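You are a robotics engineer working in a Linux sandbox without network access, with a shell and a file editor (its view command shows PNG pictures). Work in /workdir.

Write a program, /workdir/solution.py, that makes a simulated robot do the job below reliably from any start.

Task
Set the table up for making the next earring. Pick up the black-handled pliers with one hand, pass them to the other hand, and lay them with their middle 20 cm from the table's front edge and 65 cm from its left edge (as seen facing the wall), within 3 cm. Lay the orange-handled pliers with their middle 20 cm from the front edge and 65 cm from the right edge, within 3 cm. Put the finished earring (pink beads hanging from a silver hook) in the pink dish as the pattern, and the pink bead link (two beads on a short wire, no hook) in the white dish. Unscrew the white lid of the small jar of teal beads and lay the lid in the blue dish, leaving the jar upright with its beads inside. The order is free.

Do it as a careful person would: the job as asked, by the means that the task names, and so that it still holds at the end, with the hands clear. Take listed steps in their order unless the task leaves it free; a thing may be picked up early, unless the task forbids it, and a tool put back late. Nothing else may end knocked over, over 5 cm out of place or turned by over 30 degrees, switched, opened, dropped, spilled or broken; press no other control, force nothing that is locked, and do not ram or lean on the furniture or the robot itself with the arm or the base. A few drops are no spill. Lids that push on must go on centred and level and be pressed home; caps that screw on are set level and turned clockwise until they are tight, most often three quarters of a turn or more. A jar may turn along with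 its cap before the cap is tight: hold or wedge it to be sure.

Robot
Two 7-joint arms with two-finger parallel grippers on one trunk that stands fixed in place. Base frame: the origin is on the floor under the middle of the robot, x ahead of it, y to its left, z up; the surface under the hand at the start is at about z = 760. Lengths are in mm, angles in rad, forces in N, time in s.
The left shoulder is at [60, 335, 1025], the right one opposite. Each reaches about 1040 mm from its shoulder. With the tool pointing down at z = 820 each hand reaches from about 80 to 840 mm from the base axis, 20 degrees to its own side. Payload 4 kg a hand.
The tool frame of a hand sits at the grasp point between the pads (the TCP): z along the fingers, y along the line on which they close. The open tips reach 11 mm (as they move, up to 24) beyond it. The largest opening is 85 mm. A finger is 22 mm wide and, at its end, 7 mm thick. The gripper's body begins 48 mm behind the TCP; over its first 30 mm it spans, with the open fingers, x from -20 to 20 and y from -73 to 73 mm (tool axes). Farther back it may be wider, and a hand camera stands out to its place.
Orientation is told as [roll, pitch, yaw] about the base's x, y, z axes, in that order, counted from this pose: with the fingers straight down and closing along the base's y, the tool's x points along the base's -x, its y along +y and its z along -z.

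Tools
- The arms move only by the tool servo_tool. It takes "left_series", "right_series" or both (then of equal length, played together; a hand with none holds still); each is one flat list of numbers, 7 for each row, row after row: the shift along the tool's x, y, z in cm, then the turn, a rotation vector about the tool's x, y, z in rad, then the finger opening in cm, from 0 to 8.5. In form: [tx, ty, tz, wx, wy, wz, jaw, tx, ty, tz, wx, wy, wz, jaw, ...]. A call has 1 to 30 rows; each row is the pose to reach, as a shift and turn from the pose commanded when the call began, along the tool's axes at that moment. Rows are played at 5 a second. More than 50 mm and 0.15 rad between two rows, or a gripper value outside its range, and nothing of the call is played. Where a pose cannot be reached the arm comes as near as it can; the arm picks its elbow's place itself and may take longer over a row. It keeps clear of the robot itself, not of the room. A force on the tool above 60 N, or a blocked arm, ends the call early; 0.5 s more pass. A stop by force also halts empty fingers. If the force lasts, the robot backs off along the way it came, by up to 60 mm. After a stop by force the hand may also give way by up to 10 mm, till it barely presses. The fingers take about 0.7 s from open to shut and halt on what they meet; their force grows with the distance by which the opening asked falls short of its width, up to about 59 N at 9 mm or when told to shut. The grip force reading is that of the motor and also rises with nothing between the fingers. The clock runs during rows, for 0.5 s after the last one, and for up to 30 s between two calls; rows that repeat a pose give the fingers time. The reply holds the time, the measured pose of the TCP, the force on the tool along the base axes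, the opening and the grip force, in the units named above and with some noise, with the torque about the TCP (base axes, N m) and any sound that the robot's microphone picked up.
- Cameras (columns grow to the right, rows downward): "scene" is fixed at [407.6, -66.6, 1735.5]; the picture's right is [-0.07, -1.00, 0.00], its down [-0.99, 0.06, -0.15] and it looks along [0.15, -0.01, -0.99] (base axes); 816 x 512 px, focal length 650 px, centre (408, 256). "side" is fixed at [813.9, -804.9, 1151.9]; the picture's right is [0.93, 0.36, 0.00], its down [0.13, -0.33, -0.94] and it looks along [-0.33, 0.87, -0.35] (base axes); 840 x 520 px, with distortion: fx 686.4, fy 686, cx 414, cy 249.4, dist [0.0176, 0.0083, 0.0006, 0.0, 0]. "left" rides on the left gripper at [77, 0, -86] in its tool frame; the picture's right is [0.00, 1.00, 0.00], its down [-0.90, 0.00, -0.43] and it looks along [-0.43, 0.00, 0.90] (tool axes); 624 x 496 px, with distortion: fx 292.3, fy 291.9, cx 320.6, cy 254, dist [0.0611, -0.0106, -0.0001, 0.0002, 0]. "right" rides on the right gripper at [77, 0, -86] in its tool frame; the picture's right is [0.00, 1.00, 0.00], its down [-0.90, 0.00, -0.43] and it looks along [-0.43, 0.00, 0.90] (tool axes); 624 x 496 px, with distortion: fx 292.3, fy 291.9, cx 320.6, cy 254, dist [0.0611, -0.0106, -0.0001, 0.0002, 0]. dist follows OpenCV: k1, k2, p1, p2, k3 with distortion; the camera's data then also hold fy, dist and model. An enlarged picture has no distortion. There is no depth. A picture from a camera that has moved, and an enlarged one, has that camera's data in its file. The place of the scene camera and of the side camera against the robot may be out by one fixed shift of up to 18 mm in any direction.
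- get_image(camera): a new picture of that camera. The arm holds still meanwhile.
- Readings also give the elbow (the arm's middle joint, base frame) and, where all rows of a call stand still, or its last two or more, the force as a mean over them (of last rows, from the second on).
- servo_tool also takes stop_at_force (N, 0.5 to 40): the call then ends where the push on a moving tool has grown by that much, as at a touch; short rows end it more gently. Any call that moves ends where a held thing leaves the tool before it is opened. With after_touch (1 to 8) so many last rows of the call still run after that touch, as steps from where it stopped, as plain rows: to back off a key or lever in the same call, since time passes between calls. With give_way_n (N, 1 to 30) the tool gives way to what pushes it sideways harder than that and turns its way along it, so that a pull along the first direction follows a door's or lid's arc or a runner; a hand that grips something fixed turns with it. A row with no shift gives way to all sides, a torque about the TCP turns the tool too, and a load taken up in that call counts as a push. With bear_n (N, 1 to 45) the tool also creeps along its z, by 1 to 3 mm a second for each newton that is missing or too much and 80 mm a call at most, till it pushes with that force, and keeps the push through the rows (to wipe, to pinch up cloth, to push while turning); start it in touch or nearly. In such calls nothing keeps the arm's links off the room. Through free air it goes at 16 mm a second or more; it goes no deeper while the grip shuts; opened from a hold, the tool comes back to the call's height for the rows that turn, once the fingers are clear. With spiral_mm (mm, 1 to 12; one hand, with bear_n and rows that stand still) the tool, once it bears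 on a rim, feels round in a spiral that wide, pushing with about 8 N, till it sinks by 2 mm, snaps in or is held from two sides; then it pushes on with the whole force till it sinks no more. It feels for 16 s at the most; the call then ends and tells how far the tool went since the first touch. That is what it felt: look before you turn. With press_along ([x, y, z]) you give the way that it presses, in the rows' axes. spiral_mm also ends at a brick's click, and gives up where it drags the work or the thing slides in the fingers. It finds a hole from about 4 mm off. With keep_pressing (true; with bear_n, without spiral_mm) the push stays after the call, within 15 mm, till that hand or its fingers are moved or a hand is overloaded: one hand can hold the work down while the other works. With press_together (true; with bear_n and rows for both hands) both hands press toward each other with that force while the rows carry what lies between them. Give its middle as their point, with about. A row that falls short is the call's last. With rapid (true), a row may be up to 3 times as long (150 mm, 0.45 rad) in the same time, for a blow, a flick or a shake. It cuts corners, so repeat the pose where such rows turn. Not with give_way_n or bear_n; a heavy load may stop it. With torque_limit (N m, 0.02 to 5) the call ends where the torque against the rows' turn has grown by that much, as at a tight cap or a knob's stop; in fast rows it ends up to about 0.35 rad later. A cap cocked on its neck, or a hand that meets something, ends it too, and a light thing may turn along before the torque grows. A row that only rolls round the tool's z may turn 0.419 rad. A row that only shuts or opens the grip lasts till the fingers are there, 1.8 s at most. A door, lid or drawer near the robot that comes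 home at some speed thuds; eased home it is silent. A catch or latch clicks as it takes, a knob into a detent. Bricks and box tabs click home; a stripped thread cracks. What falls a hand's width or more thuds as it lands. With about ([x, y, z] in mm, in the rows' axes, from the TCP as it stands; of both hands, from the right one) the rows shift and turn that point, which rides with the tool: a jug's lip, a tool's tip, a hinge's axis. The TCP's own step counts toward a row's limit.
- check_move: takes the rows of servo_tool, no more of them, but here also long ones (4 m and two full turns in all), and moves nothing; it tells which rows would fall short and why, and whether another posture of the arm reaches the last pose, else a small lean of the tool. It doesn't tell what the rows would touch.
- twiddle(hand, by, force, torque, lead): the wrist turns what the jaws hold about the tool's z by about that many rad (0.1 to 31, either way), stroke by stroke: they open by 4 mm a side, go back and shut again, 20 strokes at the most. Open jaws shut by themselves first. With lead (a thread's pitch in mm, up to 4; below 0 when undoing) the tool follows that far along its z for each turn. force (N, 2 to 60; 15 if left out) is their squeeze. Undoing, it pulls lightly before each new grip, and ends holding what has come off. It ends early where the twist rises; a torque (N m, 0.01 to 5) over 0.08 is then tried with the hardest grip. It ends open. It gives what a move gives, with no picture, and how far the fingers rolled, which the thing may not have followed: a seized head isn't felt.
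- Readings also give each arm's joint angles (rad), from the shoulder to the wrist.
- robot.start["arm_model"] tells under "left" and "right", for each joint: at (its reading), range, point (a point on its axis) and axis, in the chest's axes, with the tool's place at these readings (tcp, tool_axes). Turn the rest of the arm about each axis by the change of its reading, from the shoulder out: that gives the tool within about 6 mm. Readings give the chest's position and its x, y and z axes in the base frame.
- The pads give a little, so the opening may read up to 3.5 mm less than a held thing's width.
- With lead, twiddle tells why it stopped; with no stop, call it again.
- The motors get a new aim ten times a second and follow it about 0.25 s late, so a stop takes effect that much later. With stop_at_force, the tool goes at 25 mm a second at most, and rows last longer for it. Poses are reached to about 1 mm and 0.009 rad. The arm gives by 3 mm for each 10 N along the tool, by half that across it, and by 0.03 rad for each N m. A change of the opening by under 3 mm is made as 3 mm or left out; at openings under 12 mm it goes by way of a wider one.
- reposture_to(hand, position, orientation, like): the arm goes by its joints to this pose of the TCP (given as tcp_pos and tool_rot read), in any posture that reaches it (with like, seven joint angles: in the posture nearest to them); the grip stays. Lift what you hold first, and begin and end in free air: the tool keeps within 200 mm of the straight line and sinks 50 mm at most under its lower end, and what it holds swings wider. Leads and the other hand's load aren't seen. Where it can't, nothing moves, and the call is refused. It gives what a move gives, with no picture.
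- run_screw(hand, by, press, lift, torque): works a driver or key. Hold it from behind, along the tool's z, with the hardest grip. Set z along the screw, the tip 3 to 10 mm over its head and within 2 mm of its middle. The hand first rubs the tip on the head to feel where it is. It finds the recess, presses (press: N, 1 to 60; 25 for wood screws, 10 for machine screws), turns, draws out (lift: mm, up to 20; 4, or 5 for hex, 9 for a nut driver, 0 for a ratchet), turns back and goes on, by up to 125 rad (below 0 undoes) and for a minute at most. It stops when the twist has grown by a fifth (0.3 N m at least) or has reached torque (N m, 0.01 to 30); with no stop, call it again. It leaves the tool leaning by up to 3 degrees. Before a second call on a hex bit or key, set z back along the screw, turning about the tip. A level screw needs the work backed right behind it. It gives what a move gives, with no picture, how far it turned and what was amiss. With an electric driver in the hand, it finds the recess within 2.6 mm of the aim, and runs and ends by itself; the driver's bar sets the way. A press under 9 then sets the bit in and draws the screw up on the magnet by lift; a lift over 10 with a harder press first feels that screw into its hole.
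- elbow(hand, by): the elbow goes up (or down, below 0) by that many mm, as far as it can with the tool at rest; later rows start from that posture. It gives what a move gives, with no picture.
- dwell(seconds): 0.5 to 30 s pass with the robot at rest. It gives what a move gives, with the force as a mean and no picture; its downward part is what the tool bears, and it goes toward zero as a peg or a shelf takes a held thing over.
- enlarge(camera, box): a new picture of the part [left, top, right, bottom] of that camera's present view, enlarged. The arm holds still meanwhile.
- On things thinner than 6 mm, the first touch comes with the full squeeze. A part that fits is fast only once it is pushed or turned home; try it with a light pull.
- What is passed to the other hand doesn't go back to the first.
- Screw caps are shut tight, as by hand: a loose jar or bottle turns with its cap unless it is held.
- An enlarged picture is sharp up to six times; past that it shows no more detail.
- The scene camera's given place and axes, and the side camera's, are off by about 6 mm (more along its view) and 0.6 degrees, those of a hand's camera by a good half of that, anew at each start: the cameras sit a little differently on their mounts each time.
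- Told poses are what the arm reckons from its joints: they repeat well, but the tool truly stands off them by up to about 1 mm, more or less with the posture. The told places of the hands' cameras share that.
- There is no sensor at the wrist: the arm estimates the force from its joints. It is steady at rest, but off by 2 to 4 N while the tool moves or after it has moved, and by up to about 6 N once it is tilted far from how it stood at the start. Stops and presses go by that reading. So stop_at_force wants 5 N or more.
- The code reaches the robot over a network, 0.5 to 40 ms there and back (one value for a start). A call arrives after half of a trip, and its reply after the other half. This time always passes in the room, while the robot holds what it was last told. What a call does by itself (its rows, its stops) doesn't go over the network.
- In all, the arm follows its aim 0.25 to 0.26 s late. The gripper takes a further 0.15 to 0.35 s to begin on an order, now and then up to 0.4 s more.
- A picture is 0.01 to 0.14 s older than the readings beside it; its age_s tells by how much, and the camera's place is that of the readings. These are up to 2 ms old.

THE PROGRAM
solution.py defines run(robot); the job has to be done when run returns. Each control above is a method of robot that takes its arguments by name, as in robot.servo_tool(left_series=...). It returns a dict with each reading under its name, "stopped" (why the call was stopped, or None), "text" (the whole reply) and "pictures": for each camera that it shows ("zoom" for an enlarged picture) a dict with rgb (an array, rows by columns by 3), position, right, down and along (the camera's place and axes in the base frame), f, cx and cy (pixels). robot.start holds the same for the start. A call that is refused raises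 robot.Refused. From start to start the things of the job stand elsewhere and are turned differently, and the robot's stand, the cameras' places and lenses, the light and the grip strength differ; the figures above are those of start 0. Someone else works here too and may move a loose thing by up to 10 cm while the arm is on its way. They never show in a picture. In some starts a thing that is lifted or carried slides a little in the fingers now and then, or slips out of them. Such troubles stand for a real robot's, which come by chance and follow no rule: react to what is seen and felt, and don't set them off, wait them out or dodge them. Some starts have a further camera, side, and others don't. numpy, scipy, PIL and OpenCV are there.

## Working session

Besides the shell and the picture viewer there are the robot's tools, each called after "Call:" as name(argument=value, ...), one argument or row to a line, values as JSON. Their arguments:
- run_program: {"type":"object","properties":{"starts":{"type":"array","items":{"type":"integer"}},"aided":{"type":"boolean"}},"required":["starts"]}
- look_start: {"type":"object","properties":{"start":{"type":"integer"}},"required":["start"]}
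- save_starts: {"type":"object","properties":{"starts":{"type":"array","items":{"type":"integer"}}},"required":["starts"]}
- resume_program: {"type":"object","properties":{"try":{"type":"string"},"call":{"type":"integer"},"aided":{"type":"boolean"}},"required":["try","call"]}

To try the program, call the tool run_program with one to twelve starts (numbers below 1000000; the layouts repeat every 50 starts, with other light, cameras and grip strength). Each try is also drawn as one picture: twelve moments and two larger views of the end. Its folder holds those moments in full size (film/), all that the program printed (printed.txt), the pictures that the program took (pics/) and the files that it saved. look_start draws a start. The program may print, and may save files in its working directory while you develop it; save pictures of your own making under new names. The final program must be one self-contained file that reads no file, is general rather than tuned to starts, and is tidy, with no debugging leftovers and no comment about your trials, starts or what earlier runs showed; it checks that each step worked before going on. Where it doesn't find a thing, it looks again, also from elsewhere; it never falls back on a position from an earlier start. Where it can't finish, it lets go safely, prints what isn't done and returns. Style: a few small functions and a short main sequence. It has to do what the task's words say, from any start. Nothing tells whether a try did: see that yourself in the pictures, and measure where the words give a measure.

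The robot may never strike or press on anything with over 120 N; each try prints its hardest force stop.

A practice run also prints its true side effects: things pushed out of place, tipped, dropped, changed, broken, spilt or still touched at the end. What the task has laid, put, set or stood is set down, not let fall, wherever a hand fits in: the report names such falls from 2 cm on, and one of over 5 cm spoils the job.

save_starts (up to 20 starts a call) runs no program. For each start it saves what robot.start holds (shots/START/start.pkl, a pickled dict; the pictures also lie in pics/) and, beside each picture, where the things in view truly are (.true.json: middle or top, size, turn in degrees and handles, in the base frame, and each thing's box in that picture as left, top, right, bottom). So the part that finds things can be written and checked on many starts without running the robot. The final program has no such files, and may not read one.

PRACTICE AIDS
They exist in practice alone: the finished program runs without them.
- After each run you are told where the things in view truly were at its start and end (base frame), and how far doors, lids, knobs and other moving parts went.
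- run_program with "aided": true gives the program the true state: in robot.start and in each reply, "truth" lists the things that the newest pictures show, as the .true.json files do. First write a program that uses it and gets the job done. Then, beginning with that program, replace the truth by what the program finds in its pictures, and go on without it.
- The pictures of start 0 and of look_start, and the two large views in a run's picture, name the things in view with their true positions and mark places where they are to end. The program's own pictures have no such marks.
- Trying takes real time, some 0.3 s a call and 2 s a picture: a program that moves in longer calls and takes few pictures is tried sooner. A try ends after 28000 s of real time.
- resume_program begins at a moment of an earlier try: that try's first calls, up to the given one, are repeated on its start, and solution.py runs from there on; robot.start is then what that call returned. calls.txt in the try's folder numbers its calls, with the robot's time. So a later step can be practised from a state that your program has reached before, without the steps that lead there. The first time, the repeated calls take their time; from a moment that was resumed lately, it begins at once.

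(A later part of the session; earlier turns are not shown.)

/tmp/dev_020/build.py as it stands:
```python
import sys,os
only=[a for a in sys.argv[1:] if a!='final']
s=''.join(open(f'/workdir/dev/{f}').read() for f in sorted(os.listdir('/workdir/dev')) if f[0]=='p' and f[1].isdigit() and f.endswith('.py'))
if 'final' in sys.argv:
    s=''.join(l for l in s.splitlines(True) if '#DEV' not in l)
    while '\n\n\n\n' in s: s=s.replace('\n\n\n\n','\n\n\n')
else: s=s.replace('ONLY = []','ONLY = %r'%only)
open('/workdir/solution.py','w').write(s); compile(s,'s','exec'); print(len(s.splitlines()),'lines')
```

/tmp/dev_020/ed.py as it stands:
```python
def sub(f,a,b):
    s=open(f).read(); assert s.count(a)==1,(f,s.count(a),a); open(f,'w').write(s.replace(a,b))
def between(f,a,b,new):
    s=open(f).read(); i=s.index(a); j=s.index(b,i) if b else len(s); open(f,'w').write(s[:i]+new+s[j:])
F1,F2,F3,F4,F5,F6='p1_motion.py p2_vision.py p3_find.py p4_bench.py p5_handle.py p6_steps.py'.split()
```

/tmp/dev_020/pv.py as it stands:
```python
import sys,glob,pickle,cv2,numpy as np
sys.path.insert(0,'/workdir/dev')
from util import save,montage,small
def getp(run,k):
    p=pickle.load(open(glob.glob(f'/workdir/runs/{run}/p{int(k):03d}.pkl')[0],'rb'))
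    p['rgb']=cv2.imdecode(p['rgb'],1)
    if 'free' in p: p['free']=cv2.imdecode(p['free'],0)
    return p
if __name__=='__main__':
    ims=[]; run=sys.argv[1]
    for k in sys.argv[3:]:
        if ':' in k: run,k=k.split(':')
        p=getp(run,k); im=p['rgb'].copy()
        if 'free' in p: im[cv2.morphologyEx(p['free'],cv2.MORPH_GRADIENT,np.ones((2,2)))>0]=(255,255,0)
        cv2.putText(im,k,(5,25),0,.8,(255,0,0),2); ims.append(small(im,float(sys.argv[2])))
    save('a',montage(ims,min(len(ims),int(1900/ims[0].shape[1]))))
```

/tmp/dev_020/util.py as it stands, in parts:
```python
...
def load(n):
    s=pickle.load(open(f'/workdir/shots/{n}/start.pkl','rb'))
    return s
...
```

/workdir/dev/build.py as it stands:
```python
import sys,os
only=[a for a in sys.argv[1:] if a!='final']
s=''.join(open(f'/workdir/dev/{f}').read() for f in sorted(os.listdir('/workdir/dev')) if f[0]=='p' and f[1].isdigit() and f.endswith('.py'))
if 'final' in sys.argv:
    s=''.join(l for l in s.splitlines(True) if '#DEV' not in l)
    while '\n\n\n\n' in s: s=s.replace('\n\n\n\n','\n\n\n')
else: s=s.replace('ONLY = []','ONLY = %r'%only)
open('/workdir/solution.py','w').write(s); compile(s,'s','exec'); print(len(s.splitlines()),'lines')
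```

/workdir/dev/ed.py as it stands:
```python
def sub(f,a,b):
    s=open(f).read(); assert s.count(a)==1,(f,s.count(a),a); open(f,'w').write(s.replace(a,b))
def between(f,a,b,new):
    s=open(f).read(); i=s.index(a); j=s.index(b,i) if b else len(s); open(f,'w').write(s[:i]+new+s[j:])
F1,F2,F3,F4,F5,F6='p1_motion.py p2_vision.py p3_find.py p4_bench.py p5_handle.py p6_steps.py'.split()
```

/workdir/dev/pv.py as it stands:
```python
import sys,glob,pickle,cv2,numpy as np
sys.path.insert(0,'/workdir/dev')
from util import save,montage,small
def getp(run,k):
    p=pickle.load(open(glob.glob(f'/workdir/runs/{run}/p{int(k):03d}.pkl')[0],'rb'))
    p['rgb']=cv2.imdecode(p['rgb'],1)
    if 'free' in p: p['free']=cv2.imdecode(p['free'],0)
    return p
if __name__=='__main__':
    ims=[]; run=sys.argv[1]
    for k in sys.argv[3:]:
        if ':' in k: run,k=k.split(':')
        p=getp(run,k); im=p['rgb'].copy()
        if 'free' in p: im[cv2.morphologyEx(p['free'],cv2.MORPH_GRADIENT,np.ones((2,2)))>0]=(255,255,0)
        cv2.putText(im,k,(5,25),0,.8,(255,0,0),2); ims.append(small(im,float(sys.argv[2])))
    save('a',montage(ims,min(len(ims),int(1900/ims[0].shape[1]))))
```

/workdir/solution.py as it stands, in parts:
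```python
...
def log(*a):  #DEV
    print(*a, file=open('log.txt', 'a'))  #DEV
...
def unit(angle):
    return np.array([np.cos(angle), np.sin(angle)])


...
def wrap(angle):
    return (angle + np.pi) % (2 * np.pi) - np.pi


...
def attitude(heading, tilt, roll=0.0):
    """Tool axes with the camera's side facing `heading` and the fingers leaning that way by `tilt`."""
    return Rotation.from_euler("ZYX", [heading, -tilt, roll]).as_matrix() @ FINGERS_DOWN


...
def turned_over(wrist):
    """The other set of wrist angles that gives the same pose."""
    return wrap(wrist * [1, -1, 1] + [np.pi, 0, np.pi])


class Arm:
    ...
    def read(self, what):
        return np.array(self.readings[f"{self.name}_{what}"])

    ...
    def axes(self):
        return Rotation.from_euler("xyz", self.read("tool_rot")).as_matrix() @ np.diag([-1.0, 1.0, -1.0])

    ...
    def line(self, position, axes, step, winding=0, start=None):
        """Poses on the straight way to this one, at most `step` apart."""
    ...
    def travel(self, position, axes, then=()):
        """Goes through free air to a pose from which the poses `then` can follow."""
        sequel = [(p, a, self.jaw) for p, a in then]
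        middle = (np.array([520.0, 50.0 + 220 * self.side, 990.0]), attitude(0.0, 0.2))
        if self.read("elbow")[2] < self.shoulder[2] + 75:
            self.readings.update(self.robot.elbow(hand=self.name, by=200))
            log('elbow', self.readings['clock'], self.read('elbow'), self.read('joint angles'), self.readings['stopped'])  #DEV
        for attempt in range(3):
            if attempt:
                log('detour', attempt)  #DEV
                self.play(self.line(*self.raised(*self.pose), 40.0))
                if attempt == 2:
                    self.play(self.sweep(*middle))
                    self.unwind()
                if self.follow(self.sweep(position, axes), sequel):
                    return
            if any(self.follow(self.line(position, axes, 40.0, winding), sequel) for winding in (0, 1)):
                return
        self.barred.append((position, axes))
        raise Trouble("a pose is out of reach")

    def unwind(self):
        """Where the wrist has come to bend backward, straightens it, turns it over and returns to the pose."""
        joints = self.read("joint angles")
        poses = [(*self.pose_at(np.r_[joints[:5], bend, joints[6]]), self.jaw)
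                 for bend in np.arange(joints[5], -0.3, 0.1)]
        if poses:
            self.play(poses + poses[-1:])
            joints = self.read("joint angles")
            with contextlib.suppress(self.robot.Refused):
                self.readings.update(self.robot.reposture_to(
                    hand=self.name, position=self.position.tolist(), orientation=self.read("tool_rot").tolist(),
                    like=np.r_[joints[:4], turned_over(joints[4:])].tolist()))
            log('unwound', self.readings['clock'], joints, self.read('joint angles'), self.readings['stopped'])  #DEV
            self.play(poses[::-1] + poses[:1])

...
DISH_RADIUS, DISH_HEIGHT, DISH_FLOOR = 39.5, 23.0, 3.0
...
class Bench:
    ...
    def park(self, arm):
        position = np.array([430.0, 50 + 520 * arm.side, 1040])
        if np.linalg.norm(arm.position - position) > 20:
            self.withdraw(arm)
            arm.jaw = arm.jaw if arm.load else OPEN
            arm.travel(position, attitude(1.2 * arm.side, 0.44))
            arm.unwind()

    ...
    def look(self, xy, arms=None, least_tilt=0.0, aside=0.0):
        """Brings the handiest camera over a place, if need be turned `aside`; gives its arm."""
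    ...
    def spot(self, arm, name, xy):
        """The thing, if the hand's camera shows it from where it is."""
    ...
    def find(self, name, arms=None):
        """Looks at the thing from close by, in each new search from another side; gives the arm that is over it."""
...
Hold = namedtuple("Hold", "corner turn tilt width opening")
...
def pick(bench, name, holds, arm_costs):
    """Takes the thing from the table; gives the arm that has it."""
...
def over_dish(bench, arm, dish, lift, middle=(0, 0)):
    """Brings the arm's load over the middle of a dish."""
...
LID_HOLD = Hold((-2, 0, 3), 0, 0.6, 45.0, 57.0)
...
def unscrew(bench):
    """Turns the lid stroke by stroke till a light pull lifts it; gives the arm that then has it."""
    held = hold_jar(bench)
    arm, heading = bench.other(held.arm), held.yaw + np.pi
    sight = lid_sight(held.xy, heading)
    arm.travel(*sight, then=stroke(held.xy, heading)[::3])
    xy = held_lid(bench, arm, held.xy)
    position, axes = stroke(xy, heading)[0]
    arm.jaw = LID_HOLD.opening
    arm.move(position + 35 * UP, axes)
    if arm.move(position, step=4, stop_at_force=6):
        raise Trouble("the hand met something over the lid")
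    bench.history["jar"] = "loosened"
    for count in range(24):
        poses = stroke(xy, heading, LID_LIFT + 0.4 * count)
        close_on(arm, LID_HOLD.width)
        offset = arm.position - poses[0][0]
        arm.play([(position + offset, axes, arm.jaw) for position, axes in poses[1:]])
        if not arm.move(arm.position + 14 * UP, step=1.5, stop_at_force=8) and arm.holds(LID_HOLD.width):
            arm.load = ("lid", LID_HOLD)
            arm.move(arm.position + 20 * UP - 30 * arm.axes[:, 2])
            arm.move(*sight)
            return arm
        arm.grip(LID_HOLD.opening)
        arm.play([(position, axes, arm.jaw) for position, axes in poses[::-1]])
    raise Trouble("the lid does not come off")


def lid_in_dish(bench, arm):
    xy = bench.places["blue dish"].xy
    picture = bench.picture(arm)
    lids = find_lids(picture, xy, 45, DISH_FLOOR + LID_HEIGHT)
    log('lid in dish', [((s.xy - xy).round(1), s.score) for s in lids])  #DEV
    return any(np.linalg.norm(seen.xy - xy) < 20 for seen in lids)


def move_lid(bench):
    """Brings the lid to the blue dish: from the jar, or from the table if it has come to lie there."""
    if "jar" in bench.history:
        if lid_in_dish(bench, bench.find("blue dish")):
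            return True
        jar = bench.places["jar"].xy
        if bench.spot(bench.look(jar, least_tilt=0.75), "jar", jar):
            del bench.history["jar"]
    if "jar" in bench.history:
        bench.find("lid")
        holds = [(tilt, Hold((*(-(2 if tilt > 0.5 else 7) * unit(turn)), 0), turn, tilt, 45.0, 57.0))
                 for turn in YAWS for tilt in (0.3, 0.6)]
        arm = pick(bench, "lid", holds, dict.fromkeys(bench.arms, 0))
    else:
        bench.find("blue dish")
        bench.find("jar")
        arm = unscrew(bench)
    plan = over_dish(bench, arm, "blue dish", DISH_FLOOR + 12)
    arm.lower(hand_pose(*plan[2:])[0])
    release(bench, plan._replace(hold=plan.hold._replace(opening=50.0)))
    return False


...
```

```bash
cd /workdir/dev; python pv.py ../runs/050_start4325 0.8 57 58 60 61 62 66; ls ../runs/050_start4325 | grep -v "^p[0-9]" ; cat ../runs/050_start4325/printed.txt | tail -30 | cut -c1-250; grep -n "elbow" ../runs/050_start4325/log.txt | head
```

```text
calls.txt
film
film.png
log.txt
pics
printed.txt
solution.py
Interrupted: a pose is out of reach
Interrupted: the fingers closed on nothing
Interrupted: a pose is out of reach
Interrupted: the lid is not where it should be
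Interrupted: the lid is not where it should be
Interrupted: the jar was not found
Interrupted: the jar was not found
Interrupted: the jar was not found
Interrupted: the jar was not found
Interrupted: the jar was not found
Interrupted: the jar was not found
Interrupted: the jar was not found
Interrupted: the jar was not found
Interrupted: the jar was not found
Interrupted: the jar was not found
Interrupted: the jar was not found
Interrupted: the jar was not found
Interrupted: the jar was not found
Not done: unscrew the lid and lay it in the blue dish
489:elbow 582.8 [ 227.8 -665.8 1215.1] [ 2.   -1.11  1.96  1.71  0.3   0.96  1.52] None
623:elbow 749.7 [ 127.9  -30.  1232.1] [ 1.41  1.04  1.11  1.63 -0.17  0.95 -1.54] None
727:elbow 864.0 [ 223.9   25.  1264.1] [ 1.1   0.95  1.03  1.74 -0.46  0.33 -0.64] None
905:elbow 1043.9 [ 146.1 -650.1 1285.1] [ 1.79 -0.92  2.19  1.87 -0.01  0.9   1.88] None
951:elbow 1095.6 [ 135.2  -21.  1244.1] [ 1.38  1.01  1.04  1.63 -0.09  0.94 -1.61] None
```

View /workdir/view/a.png

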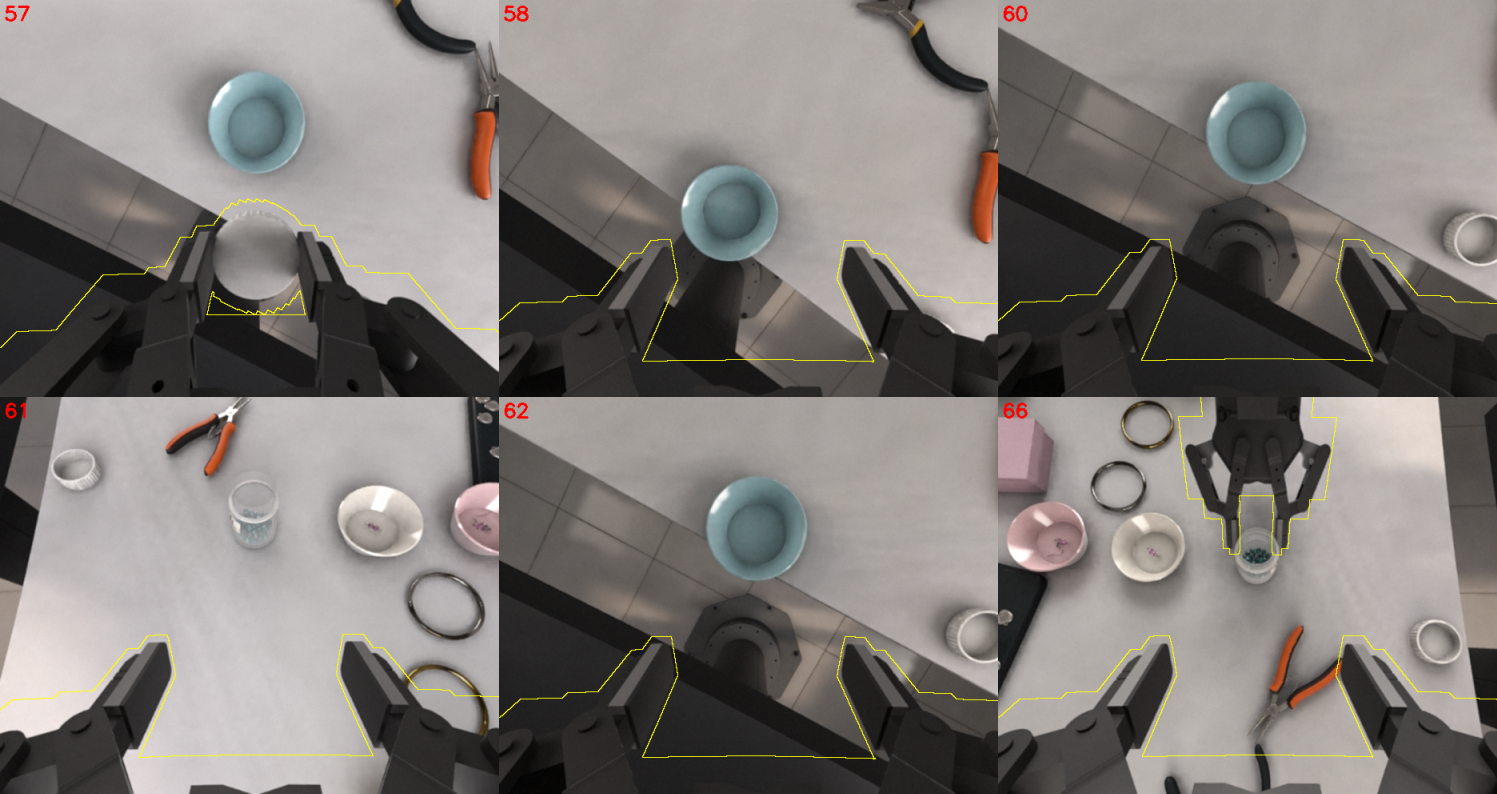

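```bash
cd /workdir/dev; cat p4_bench.py
```

```text
# ---------------------------------------------------------------- the table and what is on it

CARRY = 85.0
CAMERA = np.array([77.0, 0.0, -86.0])
# Places to search, from the table's left and front edges: a grid, then a wider one between its points.
SEARCH = [*itertools.product((640, 860, 420, 1080), (180, 390, 600)),
          *itertools.product((1190, 970, 750, 530, 310), (490, 280))]


def sight_pose(point, axes, back=0.0):
    """The pose from which the hand's camera sees the point just past the fingers, or looking `back` between them."""
    ray, camera = axes @ np.insert(unit(np.pi / 2 + np.clip(back, 0.175, 0.7)), 1, 0), axes @ CAMERA
    return point + ray * (CARRY + 25 + camera[2]) / ray[2] - camera, axes


class Ground:
    """A map, in cells of 1 mm, of how high the things seen by the hands' cameras may be."""
    ORIGIN = np.array([-400, -1400])

    def __init__(self):
        self.heights = np.zeros((2000, 2800), np.uint8)

    def patch(self, centre, radius):
        x, y = np.rint(centre[:2]).astype(int) - self.ORIGIN
        return self.heights[x - radius:x + radius + 1, y - radius:y + radius + 1]

    def note(self, picture, centre, rounds):
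        view = View(picture, np.rint(centre), 170, 1.0, 3)
        inner = ndimage.binary_erosion(view.valid, iterations=5)
        tone = np.where(view.valid[..., None], view.tone, 0)
        marks = np.abs(tone - blur(tone, 2)).max(2) > 0.07
        coloured = np.uint8(np.ptp(blur(tone, 1), axis=2) > 0.25) & (tone.max(2) > -0.9)
        bulky = cv2.morphologyEx(coloured, cv2.MORPH_OPEN, disc(9))
        heights = np.max([4 * marks, 12 * (coloured | (tone.max(2) < -0.9)), 65 * bulky], 0)
        for xy in rounds:
            heights[view.near(xy, DISH_RADIUS + 6)] = 0
        self.patch(centre, 170)[inner] = heights[inner]

    def erase(self, points):
        for xy in points:
            self.patch(xy, 6)[:] = 0

    def crowding(self, centre, places):
        """A function that tells how much a set of points near `centre` gets in the way of things."""
        guess = self.patch(centre, 260).astype(np.float32)
        corner = np.rint(centre[:2]) - 260
        xy = corner + np.moveaxis(np.indices(guess.shape), 0, -1)
        sure = np.minimum(guess, 20)
        for name, seen in places.items():
            r = np.linalg.norm(xy - seen.xy, axis=-1)
            if name in DISHES:
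                sure[r < 41] = np.interp(r[r < 41], [25, 38], [DISH_FLOOR, DISH_HEIGHT])
            elif name == "jar":
                sure[r < 24] = JAR_HEIGHT
        layers = np.stack([cv2.dilate(image, disc(margin)) for image, margin in
                           ((sure, 1), (sure, 4), (sure, 10), (guess, 6))], -1)

        def cost(points):
            points = points[points[:, 2] < TABLE + 70]
            x, y = np.clip(np.rint(points[:, :2] - corner).astype(int), 0, 520).T
            depth = (layers[x, y] - np.maximum(points[:, 2:] - TABLE, 0)).max(0, initial=0)
            return np.minimum(depth / 8, 1) @ [3.0, 0.8, 0.2, 0.3]
        return cost


class Bench:
    """The robot at its table, and where the things were last seen."""

    def __init__(self, robot):
        readings = dict(robot.start)
        self.robot = robot
        self.arms = [Arm(robot, name, readings) for name in ("left", "right")]
        self.ground = Ground()
        self.corners, self.places, self.history, self.stock = {}, {}, {}, {}
        self.blocked, self.fruitless, self.searches = [], Counter(), 2

    def other(self, arm):
        return self.arms[arm is self.arms[0]]

    def table_point(self, from_front, from_side, side):
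        """The point this far from the front edge and from the left (1) or right (-1) edge."""
        inward = bearing(self.corners[-side] - self.corners[side])
        return self.corners[side] + from_side * unit(inward) + from_front * unit(inward + side * np.pi / 2)

    def withdraw(self, arm):
        """Frees an empty hand from whatever is between its fingers and lifts it."""
        if arm.load is None and arm.read("grip_force") > 3:
            arm.grip(min(arm.read("opening") + 14, OPEN))
        if arm.position[2] < TABLE + CARRY + 10:
            arm.rise(TABLE + CARRY + 25 - arm.position[2])

    def park(self, arm):
        position = np.array([430.0, 50 + 520 * arm.side, 1040])
        if np.linalg.norm(arm.position - position) > 20:
            self.withdraw(arm)
            arm.jaw = arm.jaw if arm.load else OPEN
            arm.travel(position, attitude(1.2 * arm.side, 0.44))
            arm.unwind()

    def bring(self, arm, pose, then=()):
        """Makes way for this arm and brings it to a pose over the table."""
        self.park(self.other(arm))
        self.withdraw(arm)
        arm.jaw = arm.jaw if arm.load else OPEN
        arm.travel(*pose, then=then)

    def picture(self, arm, enlarged=None):
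        """What the hand's camera sees, or the part `enlarged` of that; the hands are masked out."""
        if enlarged is None:
            picture = self.robot.get_image(camera=arm.name)["pictures"][arm.name]
        else:
            picture = self.robot.enlarge(camera=arm.name, box=[int(b) for b in enlarged])["pictures"]["zoom"]
        # The camera's told place strays a little from the hand's, and it is the hand that has to meet things.
        picture = remount(dict(picture, position=arm.position + arm.axes @ CAMERA), arm.mount)
        solids = arm.solids()[:13] + self.other(arm).solids() + carried_solids(arm)
        picture = dict(picture, free=uncovered(picture, solids))
        keep(picture)  #DEV
        return picture

    def close_up(self, arm, picture, point, size):
        """An enlarged picture of `size` round a point of the hand's present picture."""
        half = size * picture["f"] / ((point - picture["position"]) @ picture["along"]) * np.array([0.63, 0.5])
        centre = np.clip(project(picture, point), half, picture["rgb"].shape[1::-1] - half)
        return self.picture(arm, [*(centre - half), *(centre + half)])

    def glance(self, arm, xy):
        """Takes a picture and notes the dishes and the clutter round `xy`."""
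        picture = self.picture(arm)
        dishes = [(name, seen) for name, seen in find_dishes(picture, xy, 190) if name in DISHES]
        self.places.update(dishes[::-1])
        self.ground.note(picture, xy, [seen.xy for _, seen in dishes])
        log('glance', arm.name, xy.round(), [(n, s.xy.round(1).tolist(), round(float(s.score), 2)) for n, s in dishes])  #DEV
        return picture

    def look_pose(self, arm, xy, least_tilt, aside):
        """A pose to look from; toward the back, where tall things stand, the hand leans in from the front."""
        if xy[0] > self.corners[1][0] + 520:
            least_tilt, aside = max(least_tilt, 0.55), 0.0
        options = itertools.product((0, 0.6, -0.6, 1.2, -1.2, 1.8, -1.8), (0.35, 0.55, 0.75, 0.95, 1.1))
        for turn, tilt in sorted(options, key=lambda option: 0.2 * abs(option[0] - aside) + option[1]):
            pose = arm.ducked(*sight_pose(above(xy, 0), attitude(arm.outward(xy) + turn, tilt)))
            if tilt >= least_tilt and arm.posture(*pose)[1] > 0.12:
                return pose
        return None

    def look(self, xy, arms=None, least_tilt=0.0, aside=0.0):
        """Brings the handiest camera over a place, if need be turned `aside`; gives its arm."""
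        def effort(arm):
            return np.linalg.norm(arm.shoulder[:2] - xy) - 150 * (arm.position[2] < 1020)

        for arm in sorted(arms or self.arms, key=effort):
            pose = self.look_pose(arm, xy, least_tilt, aside)
            if pose:
                self.bring(arm, pose)
                return arm
        return None

    def spot(self, arm, name, xy):
        """The thing, if the hand's camera shows it from where it is."""
        picture = self.glance(arm, xy)
        found = recognise(name, picture, xy, 190)
        if name in BEADS:
            specks = [s for s in found if s.score > 0.08 or s.score > 0.04 and np.linalg.norm(s.xy - xy) < 12]
            found = self.tell_beads(arm, picture, name, sorted(specks, key=lambda s: np.linalg.norm(s.xy - xy)))
        elif name == "jar":
            # Glare on the glass can hide the beads, so it also counts where an earlier view put the jar.
            found = [seen for seen in found if shows_teal(picture, seen.xy)
                     or name in self.places and np.linalg.norm(seen.xy - self.places[name].xy) < 30]
        log('spot', name, [(s.xy.round(1).tolist(), round(np.degrees(s.yaw)), round(float(s.score), 2)) for s in found])  #DEV
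        if found:
            self.places[name] = found[0]
        return found[0] if found else None

    def tell_beads(self, arm, picture, name, specks):
        """Enlarges the specks till one is the thing; once the other pair of beads is sorted, any pair left is."""
        filled = [self.places[dish].xy for other, dish in BEADS.items()
                  if other != name and other in self.history and dish in self.places]
        for speck in [s for s in specks if all(np.linalg.norm(s.xy - xy) > DISH_RADIUS for xy in filled)][:4]:
            pairs = bead_pairs(self.close_up(arm, picture, above(speck.xy, 3), 76), speck.xy)
            pairs = {name if filled else kind: seen for kind, seen in pairs
                     if all(np.linalg.norm(seen.xy - xy) > DISH_RADIUS for xy in filled)}
            self.places.update(pairs)
            if name in pairs:
                return [pairs[name]]
        return []

    def overview(self, names):
        """Where the fixed camera suggests these things are on the table, short of the stores under the cabinet."""
        for arm in self.arms:
            if arm.load is None:
                self.park(arm)
        picture = self.robot.get_image(camera="scene")["pictures"]["scene"]
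        keep(picture)  #DEV
        front, middle, back = (self.table_point(depth, 750, 1) for depth in (-15, 380, CABINET_FRONT + 30))
        return {name: [seen for seen in recognise(name, picture, middle, 560) if front[0] < seen.xy[0] < back[0]]
                for name in names}

    def leads(self, name):
        """Places to look for a thing: where it was, where the fixed camera suggests, then all over."""
        if name in self.places:
            yield self.places[name].xy
        if self.fruitless[name] < self.searches:
            for seen in self.overview([name])[name][:4]:
                yield seen.xy
            for from_side, from_front in SEARCH:
                yield self.table_point(from_front, from_side, 1)

    def find(self, name, arms=None):
        """Looks at the thing from close by, in each new search from another side; gives the arm that is over it."""
        for xy in self.leads(name):
            for _ in range(3):
                arm = self.look(xy, arms, 0.75 * (name == "jar"), aside=(0, 0.6, -0.6)[self.fruitless[name] % 3])
                seen = arm and self.spot(arm, name, xy)
                if not seen:
                    break
                if np.linalg.norm(seen.xy - xy) < 60:
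                    return arm
                xy = seen.xy
        self.places.pop(name, None)
        self.fruitless[name] += 1
        raise Trouble(f"the {name} was not found")


def calibrate(bench, arm, corner):
    """Checks the hand's camera against its fingertips, seen before bare table; gives a picture of the corner."""
    axes = attitude(arm.side * np.pi / 2, 0.44)
    for from_front, from_side in ((135, 70), (135, 150), (160, 230), (135, 70)):
        arm.travel(above(corner + [from_front, -from_side * arm.side], 235) - axes @ CAMERA, axes)
        picture, opening = bench.picture(arm), float(arm.read("opening"))
        tips = {side: bench.close_up(arm, picture, arm.position + arm.axes @ [0, side * opening / 2, 11], 34)
                for side in (-1, 1)}
        mount = fit_mount(tips, arm.position, arm.axes, opening)
        log('mount', mount)  #DEV
        if np.all(np.abs(mount) < [10, 10, 20, 0.025]):
            arm.mount = mount
            break
    return remount(picture, arm.mount)


def take_stock(bench, names):
    return {name: found[0] for name, found in bench.overview(names).items() if found}


def survey(bench):
    """Measures the table's front corners with the hands' cameras, and takes stock of the things."""
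    for arm in bench.arms:
        bench.park(arm)
    for arm in bench.arms:
        arm.mount = np.zeros(4)
        rough = table_corner(bench.picture(arm), np.array([300.0, 50 + 750 * arm.side]), arm.side, 220)
        if rough is None:
            raise Trouble("the table's corner was not found")
        exact = table_corner(calibrate(bench, arm, rough), rough, arm.side, 40)
        bench.corners[arm.side] = rough if exact is None else exact
        bench.park(arm)
    for arm in bench.arms:
        arm.cabinet = bench.table_point(CABINET_FRONT, 750, 1)[0]
    bench.places.update(take_stock(bench, [*DISHES, *PLIERS, "jar"]))
    return True
```

```bash
cd /workdir/dev; grep -n "^DISH_\|^JAR_\|^LID_\|DISH_FLOOR *=\|DISH_FLOOR," p2_vision.py p3_find.py | head -5; cat > t40.py <<'EOF'
import sys, re, glob, numpy as np
sys.path.insert(0,'/workdir')
import solution as S
from scipy.spatial.transform import Rotation
def table(name):
    a=S.Arm(None,name,{})
    position=np.array([430.0,50+520*a.side,1040]); axes=S.attitude(1.2*a.side,0.44)
    wrist=position-S.WRIST_TO_TCP*axes[:,2]; span=np.linalg.norm(wrist-a.shoulder); line=(wrist-a.shoulder)/span
    out=np.cross(S.UP,line)/np.hypot(*line[:2]); foot=(span**2+S.UPPER_ARM**2-S.FOREARM**2)/(2*span)
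    Q=[];E=[]
    for sw in np.linspace(-np.pi,np.pi,181):
        off=np.cos(sw)*np.cross(line,out)+np.sin(sw)*a.side*out
        elbow=foot*line+np.sqrt(S.UPPER_ARM**2-foot**2)*off
        upper,fore,hinge=elbow/S.UPPER_ARM,(span*line-elbow)/S.FOREARM,np.cross(off,line)
        fr=[np.stack([np.cross(hinge,z),hinge,z],1) for z in (upper,fore)]
        last=Rotation.from_matrix(fr[1].T@axes*[-1,-1,1]).as_euler("ZYZ")
        for h in (last,S.turned_over(last)):
            Q.append(h*a.signs[4:]);E.append(a.shoulder+elbow)
    return np.array(Q),np.array(E),position
T={n:table(n) for n in('left','right')}
for d in sorted(glob.glob('/workdir/runs/050*')+glob.glob('/workdir/runs/046*')+glob.glob('/workdir/runs/044*')):
    res={'left':[],'right':[]}
    for l in open(d+'/log.txt'):
        m=re.match(r'\s+([\d.]+) (left|right) \[([^\]]*)\].*jaw \S+ \S+ \[([^\]]*)\]',l)
        if not m: continue
        Q,E,p=T[m[2]]
        if np.linalg.norm(np.array(m[3].split(),float)-p)<8:
            q=np.array(m[4].split(),float); k=np.abs(S.wrap(Q-q)).sum(1).argmin(); res[m[2]].append(E[k])
    print(d[-13:], *[ '%s ymin %4d ymed %4d zmin %d n<150:%d'%(n, (np.array(v)[:,1]*s).min(), np.median(np.array(v)[:,1]*s), np.array(v)[:,2].min(), ((np.array(v)[:,1]*s)<150).sum()) for (n,v),s in zip(res.items(),(1,-1))], sep=' | ')
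EOF
python t40.py
```

```text
p3_find.py:22:DISH_RADIUS, DISH_HEIGHT, DISH_FLOOR = 39.5, 23.0, 3.0
p3_find.py:23:LID_RADIUS, LID_HEIGHT, JAR_HEIGHT = 22.3, 12.0, 61.0
044_start4002 | left ymin  324 ymed  342 zmin 1441 n<150:0 | right ymin  316 ymed  336 zmin 1443 n<150:0
044_start4007 | left ymin  189 ymed  234 zmin 1387 n<150:0 | right ymin   91 ymed  272 zmin 1338 n<150:2
044_start4012 | left ymin  272 ymed  302 zmin 1432 n<150:0 | right ymin   57 ymed   78 zmin 1225 n<150:5
044_start4020 | left ymin  315 ymed  342 zmin 1440 n<150:0 | right ymin  248 ymed  316 zmin 1434 n<150:0
044_start4026 | left ymin  342 ymed  380 zmin 1434 n<150:0 | right ymin  276 ymed  346 zmin 1439 n<150:0
044_start4031 | left ymin  256 ymed  333 zmin 1427 n<150:0 | right ymin  286 ymed  331 zmin 1439 n<150:0
044_start4033 | left ymin  220 ymed  389 zmin 1410 n<150:0 | right ymin  326 ymed  336 zmin 1443 n<150:0
044_start4041 | left ymin  241 ymed  352 zmin 1421 n<150:0 | right ymin  296 ymed  346 zmin 1442 n<150:0
044_start4043 | left ymin  272 ymed  361 zmin 1348 n<150:0 | right ymin  316 ymed  346 zmin 1379 n<150:0
044_start4045 | left ymin  315 ymed  333 zmin 1387 n<150:0 | right ymin  346 ymed  376 zmin 1434 n<150:0
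044_start4047 | left ymin  280 ymed  342 zmin 1434 n<150:0 | right ymin  257 ymed  356 zmin 1436 n<150:0
044_start4049 | left ymin  234 ymed  289 zmin 1417 n<150:0 | right ymin  119 ymed  356 zmin 1368 n<150:1
046_start4200 | left ymin  272 ymed  320 zmin 1432 n<150:0 | right ymin  296 ymed  346 zmin 1439 n<150:0
046_start4201 | left ymin  139 ymed  338 zmin 1288 n<150:2 | right ymin  248 ymed  331 zmin 1434 n<150:0
046_start4204 | left ymin  333 ymed  342 zmin 1442 n<150:0 | right ymin  326 ymed  346 zmin 1442 n<150:0
046_start4206 | left ymin  342 ymed  352 zmin 1442 n<150:0 | right ymin  132 ymed  331 zmin 1379 n<150:2
046_start4209 | left ymin  324 ymed  342 zmin 1441 n<150:0 | right ymin  125 ymed  234 zmin 1374 n<150:1
046_start4211 | left ymin  342 ymed  361 zmin 1432 n<150:0 | right ymin  296 ymed  331 zmin 1442 n<150:0
046_start4213 | left ymin  324 ymed  352 zmin 1397 n<150:0 | right ymin   59 ymed  356 zmin 1210 n<150:1
046_start4215 | left ymin  264 ymed  333 zmin 1401 n<150:0 | right ymin  296 ymed  346 zmin 1442 n<150:0
046_start4216 | left ymin  194 ymed  273 zmin 1392 n<150:0 | right ymin  267 ymed  351 zmin 1438 n<150:0
046_start4217 | left ymin  272 ymed  356 zmin 1432 n<150:0 | right ymin  125 ymed  316 zmin 1374 n<150:2
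046_start4219 | left ymin  194 ymed  352 zmin 1392 n<150:0 | right ymin  346 ymed  346 zmin 1443 n<150:0
046_start4222 | left ymin  289 ymed  352 zmin 1436 n<150:0 | right ymin  267 ymed  346 zmin 1426 n<150:0
050_start4301 | left ymin  194 ymed  306 zmin 1392 n<150:0 | right ymin  316 ymed  336 zmin 1443 n<150:0
050_start4303 | left ymin  324 ymed  347 zmin 1421 n<150:0 | right ymin   62 ymed  195 zmin 1196 n<150:4
050_start4305 | left ymin  280 ymed  342 zmin 1401 n<150:0 | right ymin  257 ymed  341 zmin 1436 n<150:0
050_start4308 | left ymin  342 ymed  352 zmin 1437 n<150:0 | right ymin   91 ymed  277 zmin 1338 n<150:2
050_start4310 | left ymin  342 ymed  361 zmin 1442 n<150:0 | right ymin  336 ymed  346 zmin 1439 n<150:0
050_start4314 | left ymin  184 ymed  342 zmin 1382 n<150:0 | right ymin  146 ymed  326 zmin 1390 n<150:2
050_start4318 | left ymin  342 ymed  352 zmin 1427 n<150:0 | right ymin  177 ymed  346 zmin 1408 n<150:0
050_start4321 | left ymin  324 ymed  342 zmin 1436 n<150:0 | right ymin   57 ymed  243 zmin 1232 n<150:3
050_start4323 | left ymin  342 ymed  352 zmin 1432 n<150:0 | right ymin  119 ymed  351 zmin 1368 n<150:2
050_start4324 | left ymin  213 ymed  315 zmin 1406 n<150:0 | right ymin  296 ymed  326 zmin 1439 n<150:0
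050_start4325 | left ymin  139 ymed  315 zmin 1280 n<150:4 | right ymin   59 ymed  356 zmin 1196 n<150:4
050_start4327 | left ymin  342 ymed  361 zmin 1401 n<150:0 | right ymin  326 ymed  341 zmin 1443 n<150:0
```

```bash
cd /workdir/dev; cp -r /workdir/dev /workdir/dev_bak_2200 2>/dev/null; cat > e3.py <<'EOF'
from ed import *
sub(F1,'''            self.readings.update(self.robot.elbow(hand=self.name, by=200))
            log('elbow', self.readings['clock'], self.read('elbow'), self.read('joint angles'), self.readings['stopped'])  #DEV
''','''            self.lift_elbow()
''')
sub(F1,'''    def unwind(self):
''','''    def lift_elbow(self):
        with contextlib.suppress(self.robot.Refused):
            self.readings.update(self.robot.elbow(hand=self.name, by=200))
        log('elbow', self.readings['clock'], self.read('elbow'), self.read('joint angles'), self.readings['stopped'])  #DEV

    def unwind(self):
''')
sub(F4,'''    def park(self, arm):
        position''','''    def park(self, arm):
        """Takes the hand to its own side, and the elbow out of the other arm's way."""
        position''')
sub(F4,'''            arm.unwind()
''','''            arm.unwind()
            for _ in range(2):
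                if arm.side * arm.read("elbow")[1] < 150:
                    arm.lift_elbow()
''')
sub(F6,'''            arm.load = ("lid", LID_HOLD)
''','''            arm.load, bench.history["jar"] = ("lid", LID_HOLD), "open"
''')
sub(F6,'''def move_lid(bench):
    """Brings the lid to the blue dish: from the jar, or from the table if it has come to lie there."""
    if "jar" in bench.history:
        if lid_in_dish(bench, bench.find("blue dish")):
            return True
        jar = bench.places["jar"].xy
        if bench.spot(bench.look(jar, least_tilt=0.75), "jar", jar):
            del bench.history["jar"]
    if "jar" in bench.history:
        bench.find("lid")
        holds = [(tilt, Hold((*(-(2 if tilt > 0.5 else 7) * unit(turn)), 0), turn, tilt, 45.0, 57.0))
                 for turn in YAWS for tilt in (0.3, 0.6)]
        arm = pick(bench, "lid", holds, dict.fromkeys(bench.arms, 0))
    else:
        bench.find("blue dish")
        bench.find("jar")
        arm = unscrew(bench)
    plan = over_dish(bench, arm, "blue dish", DISH_FLOOR + 12)
''','''def lid_on_jar(bench):
    """Whether the lid is to be taken from the jar; one that has come off is first looked for elsewhere."""
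    if "jar" not in bench.history:
        return True
    if "jar" not in bench.places or bench.history["jar"] == "open" and not bench.fruitless["lid"]:
        return False
    xy = bench.places["jar"].xy
    arm = bench.look(xy, least_tilt=0.75)
    return bool(arm and bench.spot(arm, "jar", xy))


def move_lid(bench):
    """Brings the lid to the blue dish: from the jar, or from the table if it has come to lie there."""
    if "jar" in bench.history and lid_in_dish(bench, bench.find("blue dish")):
        return True
    if lid_on_jar(bench):
        bench.find("blue dish")
        bench.find("jar")
        arm = unscrew(bench)
    else:
        bench.find("lid")
        holds = [(2 * (0.6 - tilt), Hold((*(-(2 if tilt > 0.5 else 7) * unit(turn)), 0), turn, tilt, 45.0, 57.0))
                 for turn in YAWS for tilt in (0.3, 0.6)]
        arm = pick(bench, "lid", holds, dict.fromkeys(bench.arms, 0))
    # Fingertips that reach down to the lid's rim stay higher, or they would wedge in the dish as they open.
    plan = over_dish(bench, arm, "blue dish", DISH_FLOOR + (12 if arm.load[1] == LID_HOLD else 18))
''')
EOF
python e3.py && python build.py final && cd .. && python -c "import solution" && wc -l solution.py && awk 'length>120' solution.py; grep -n "DEV\|log(\|open(\|keep(" solution.py; python -m pyflakes solution.py 2>/dev/null
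```

```text
1448 lines
1448 solution.py
391:        self.tone = np.log(cv2.remap(rgb, pixels, None, cv2.INTER_LINEAR, borderMode=cv2.BORDER_REPLICATE) + 8)
408:    tones = np.log(pixels.reshape(-1, 3)[::7].astype(np.float32) + 8)
519:    tones = np.log(blur(picture["rgb"], 0.7)[jar] + 8) - table_tone(picture["rgb"][picture["free"] > 0])
```

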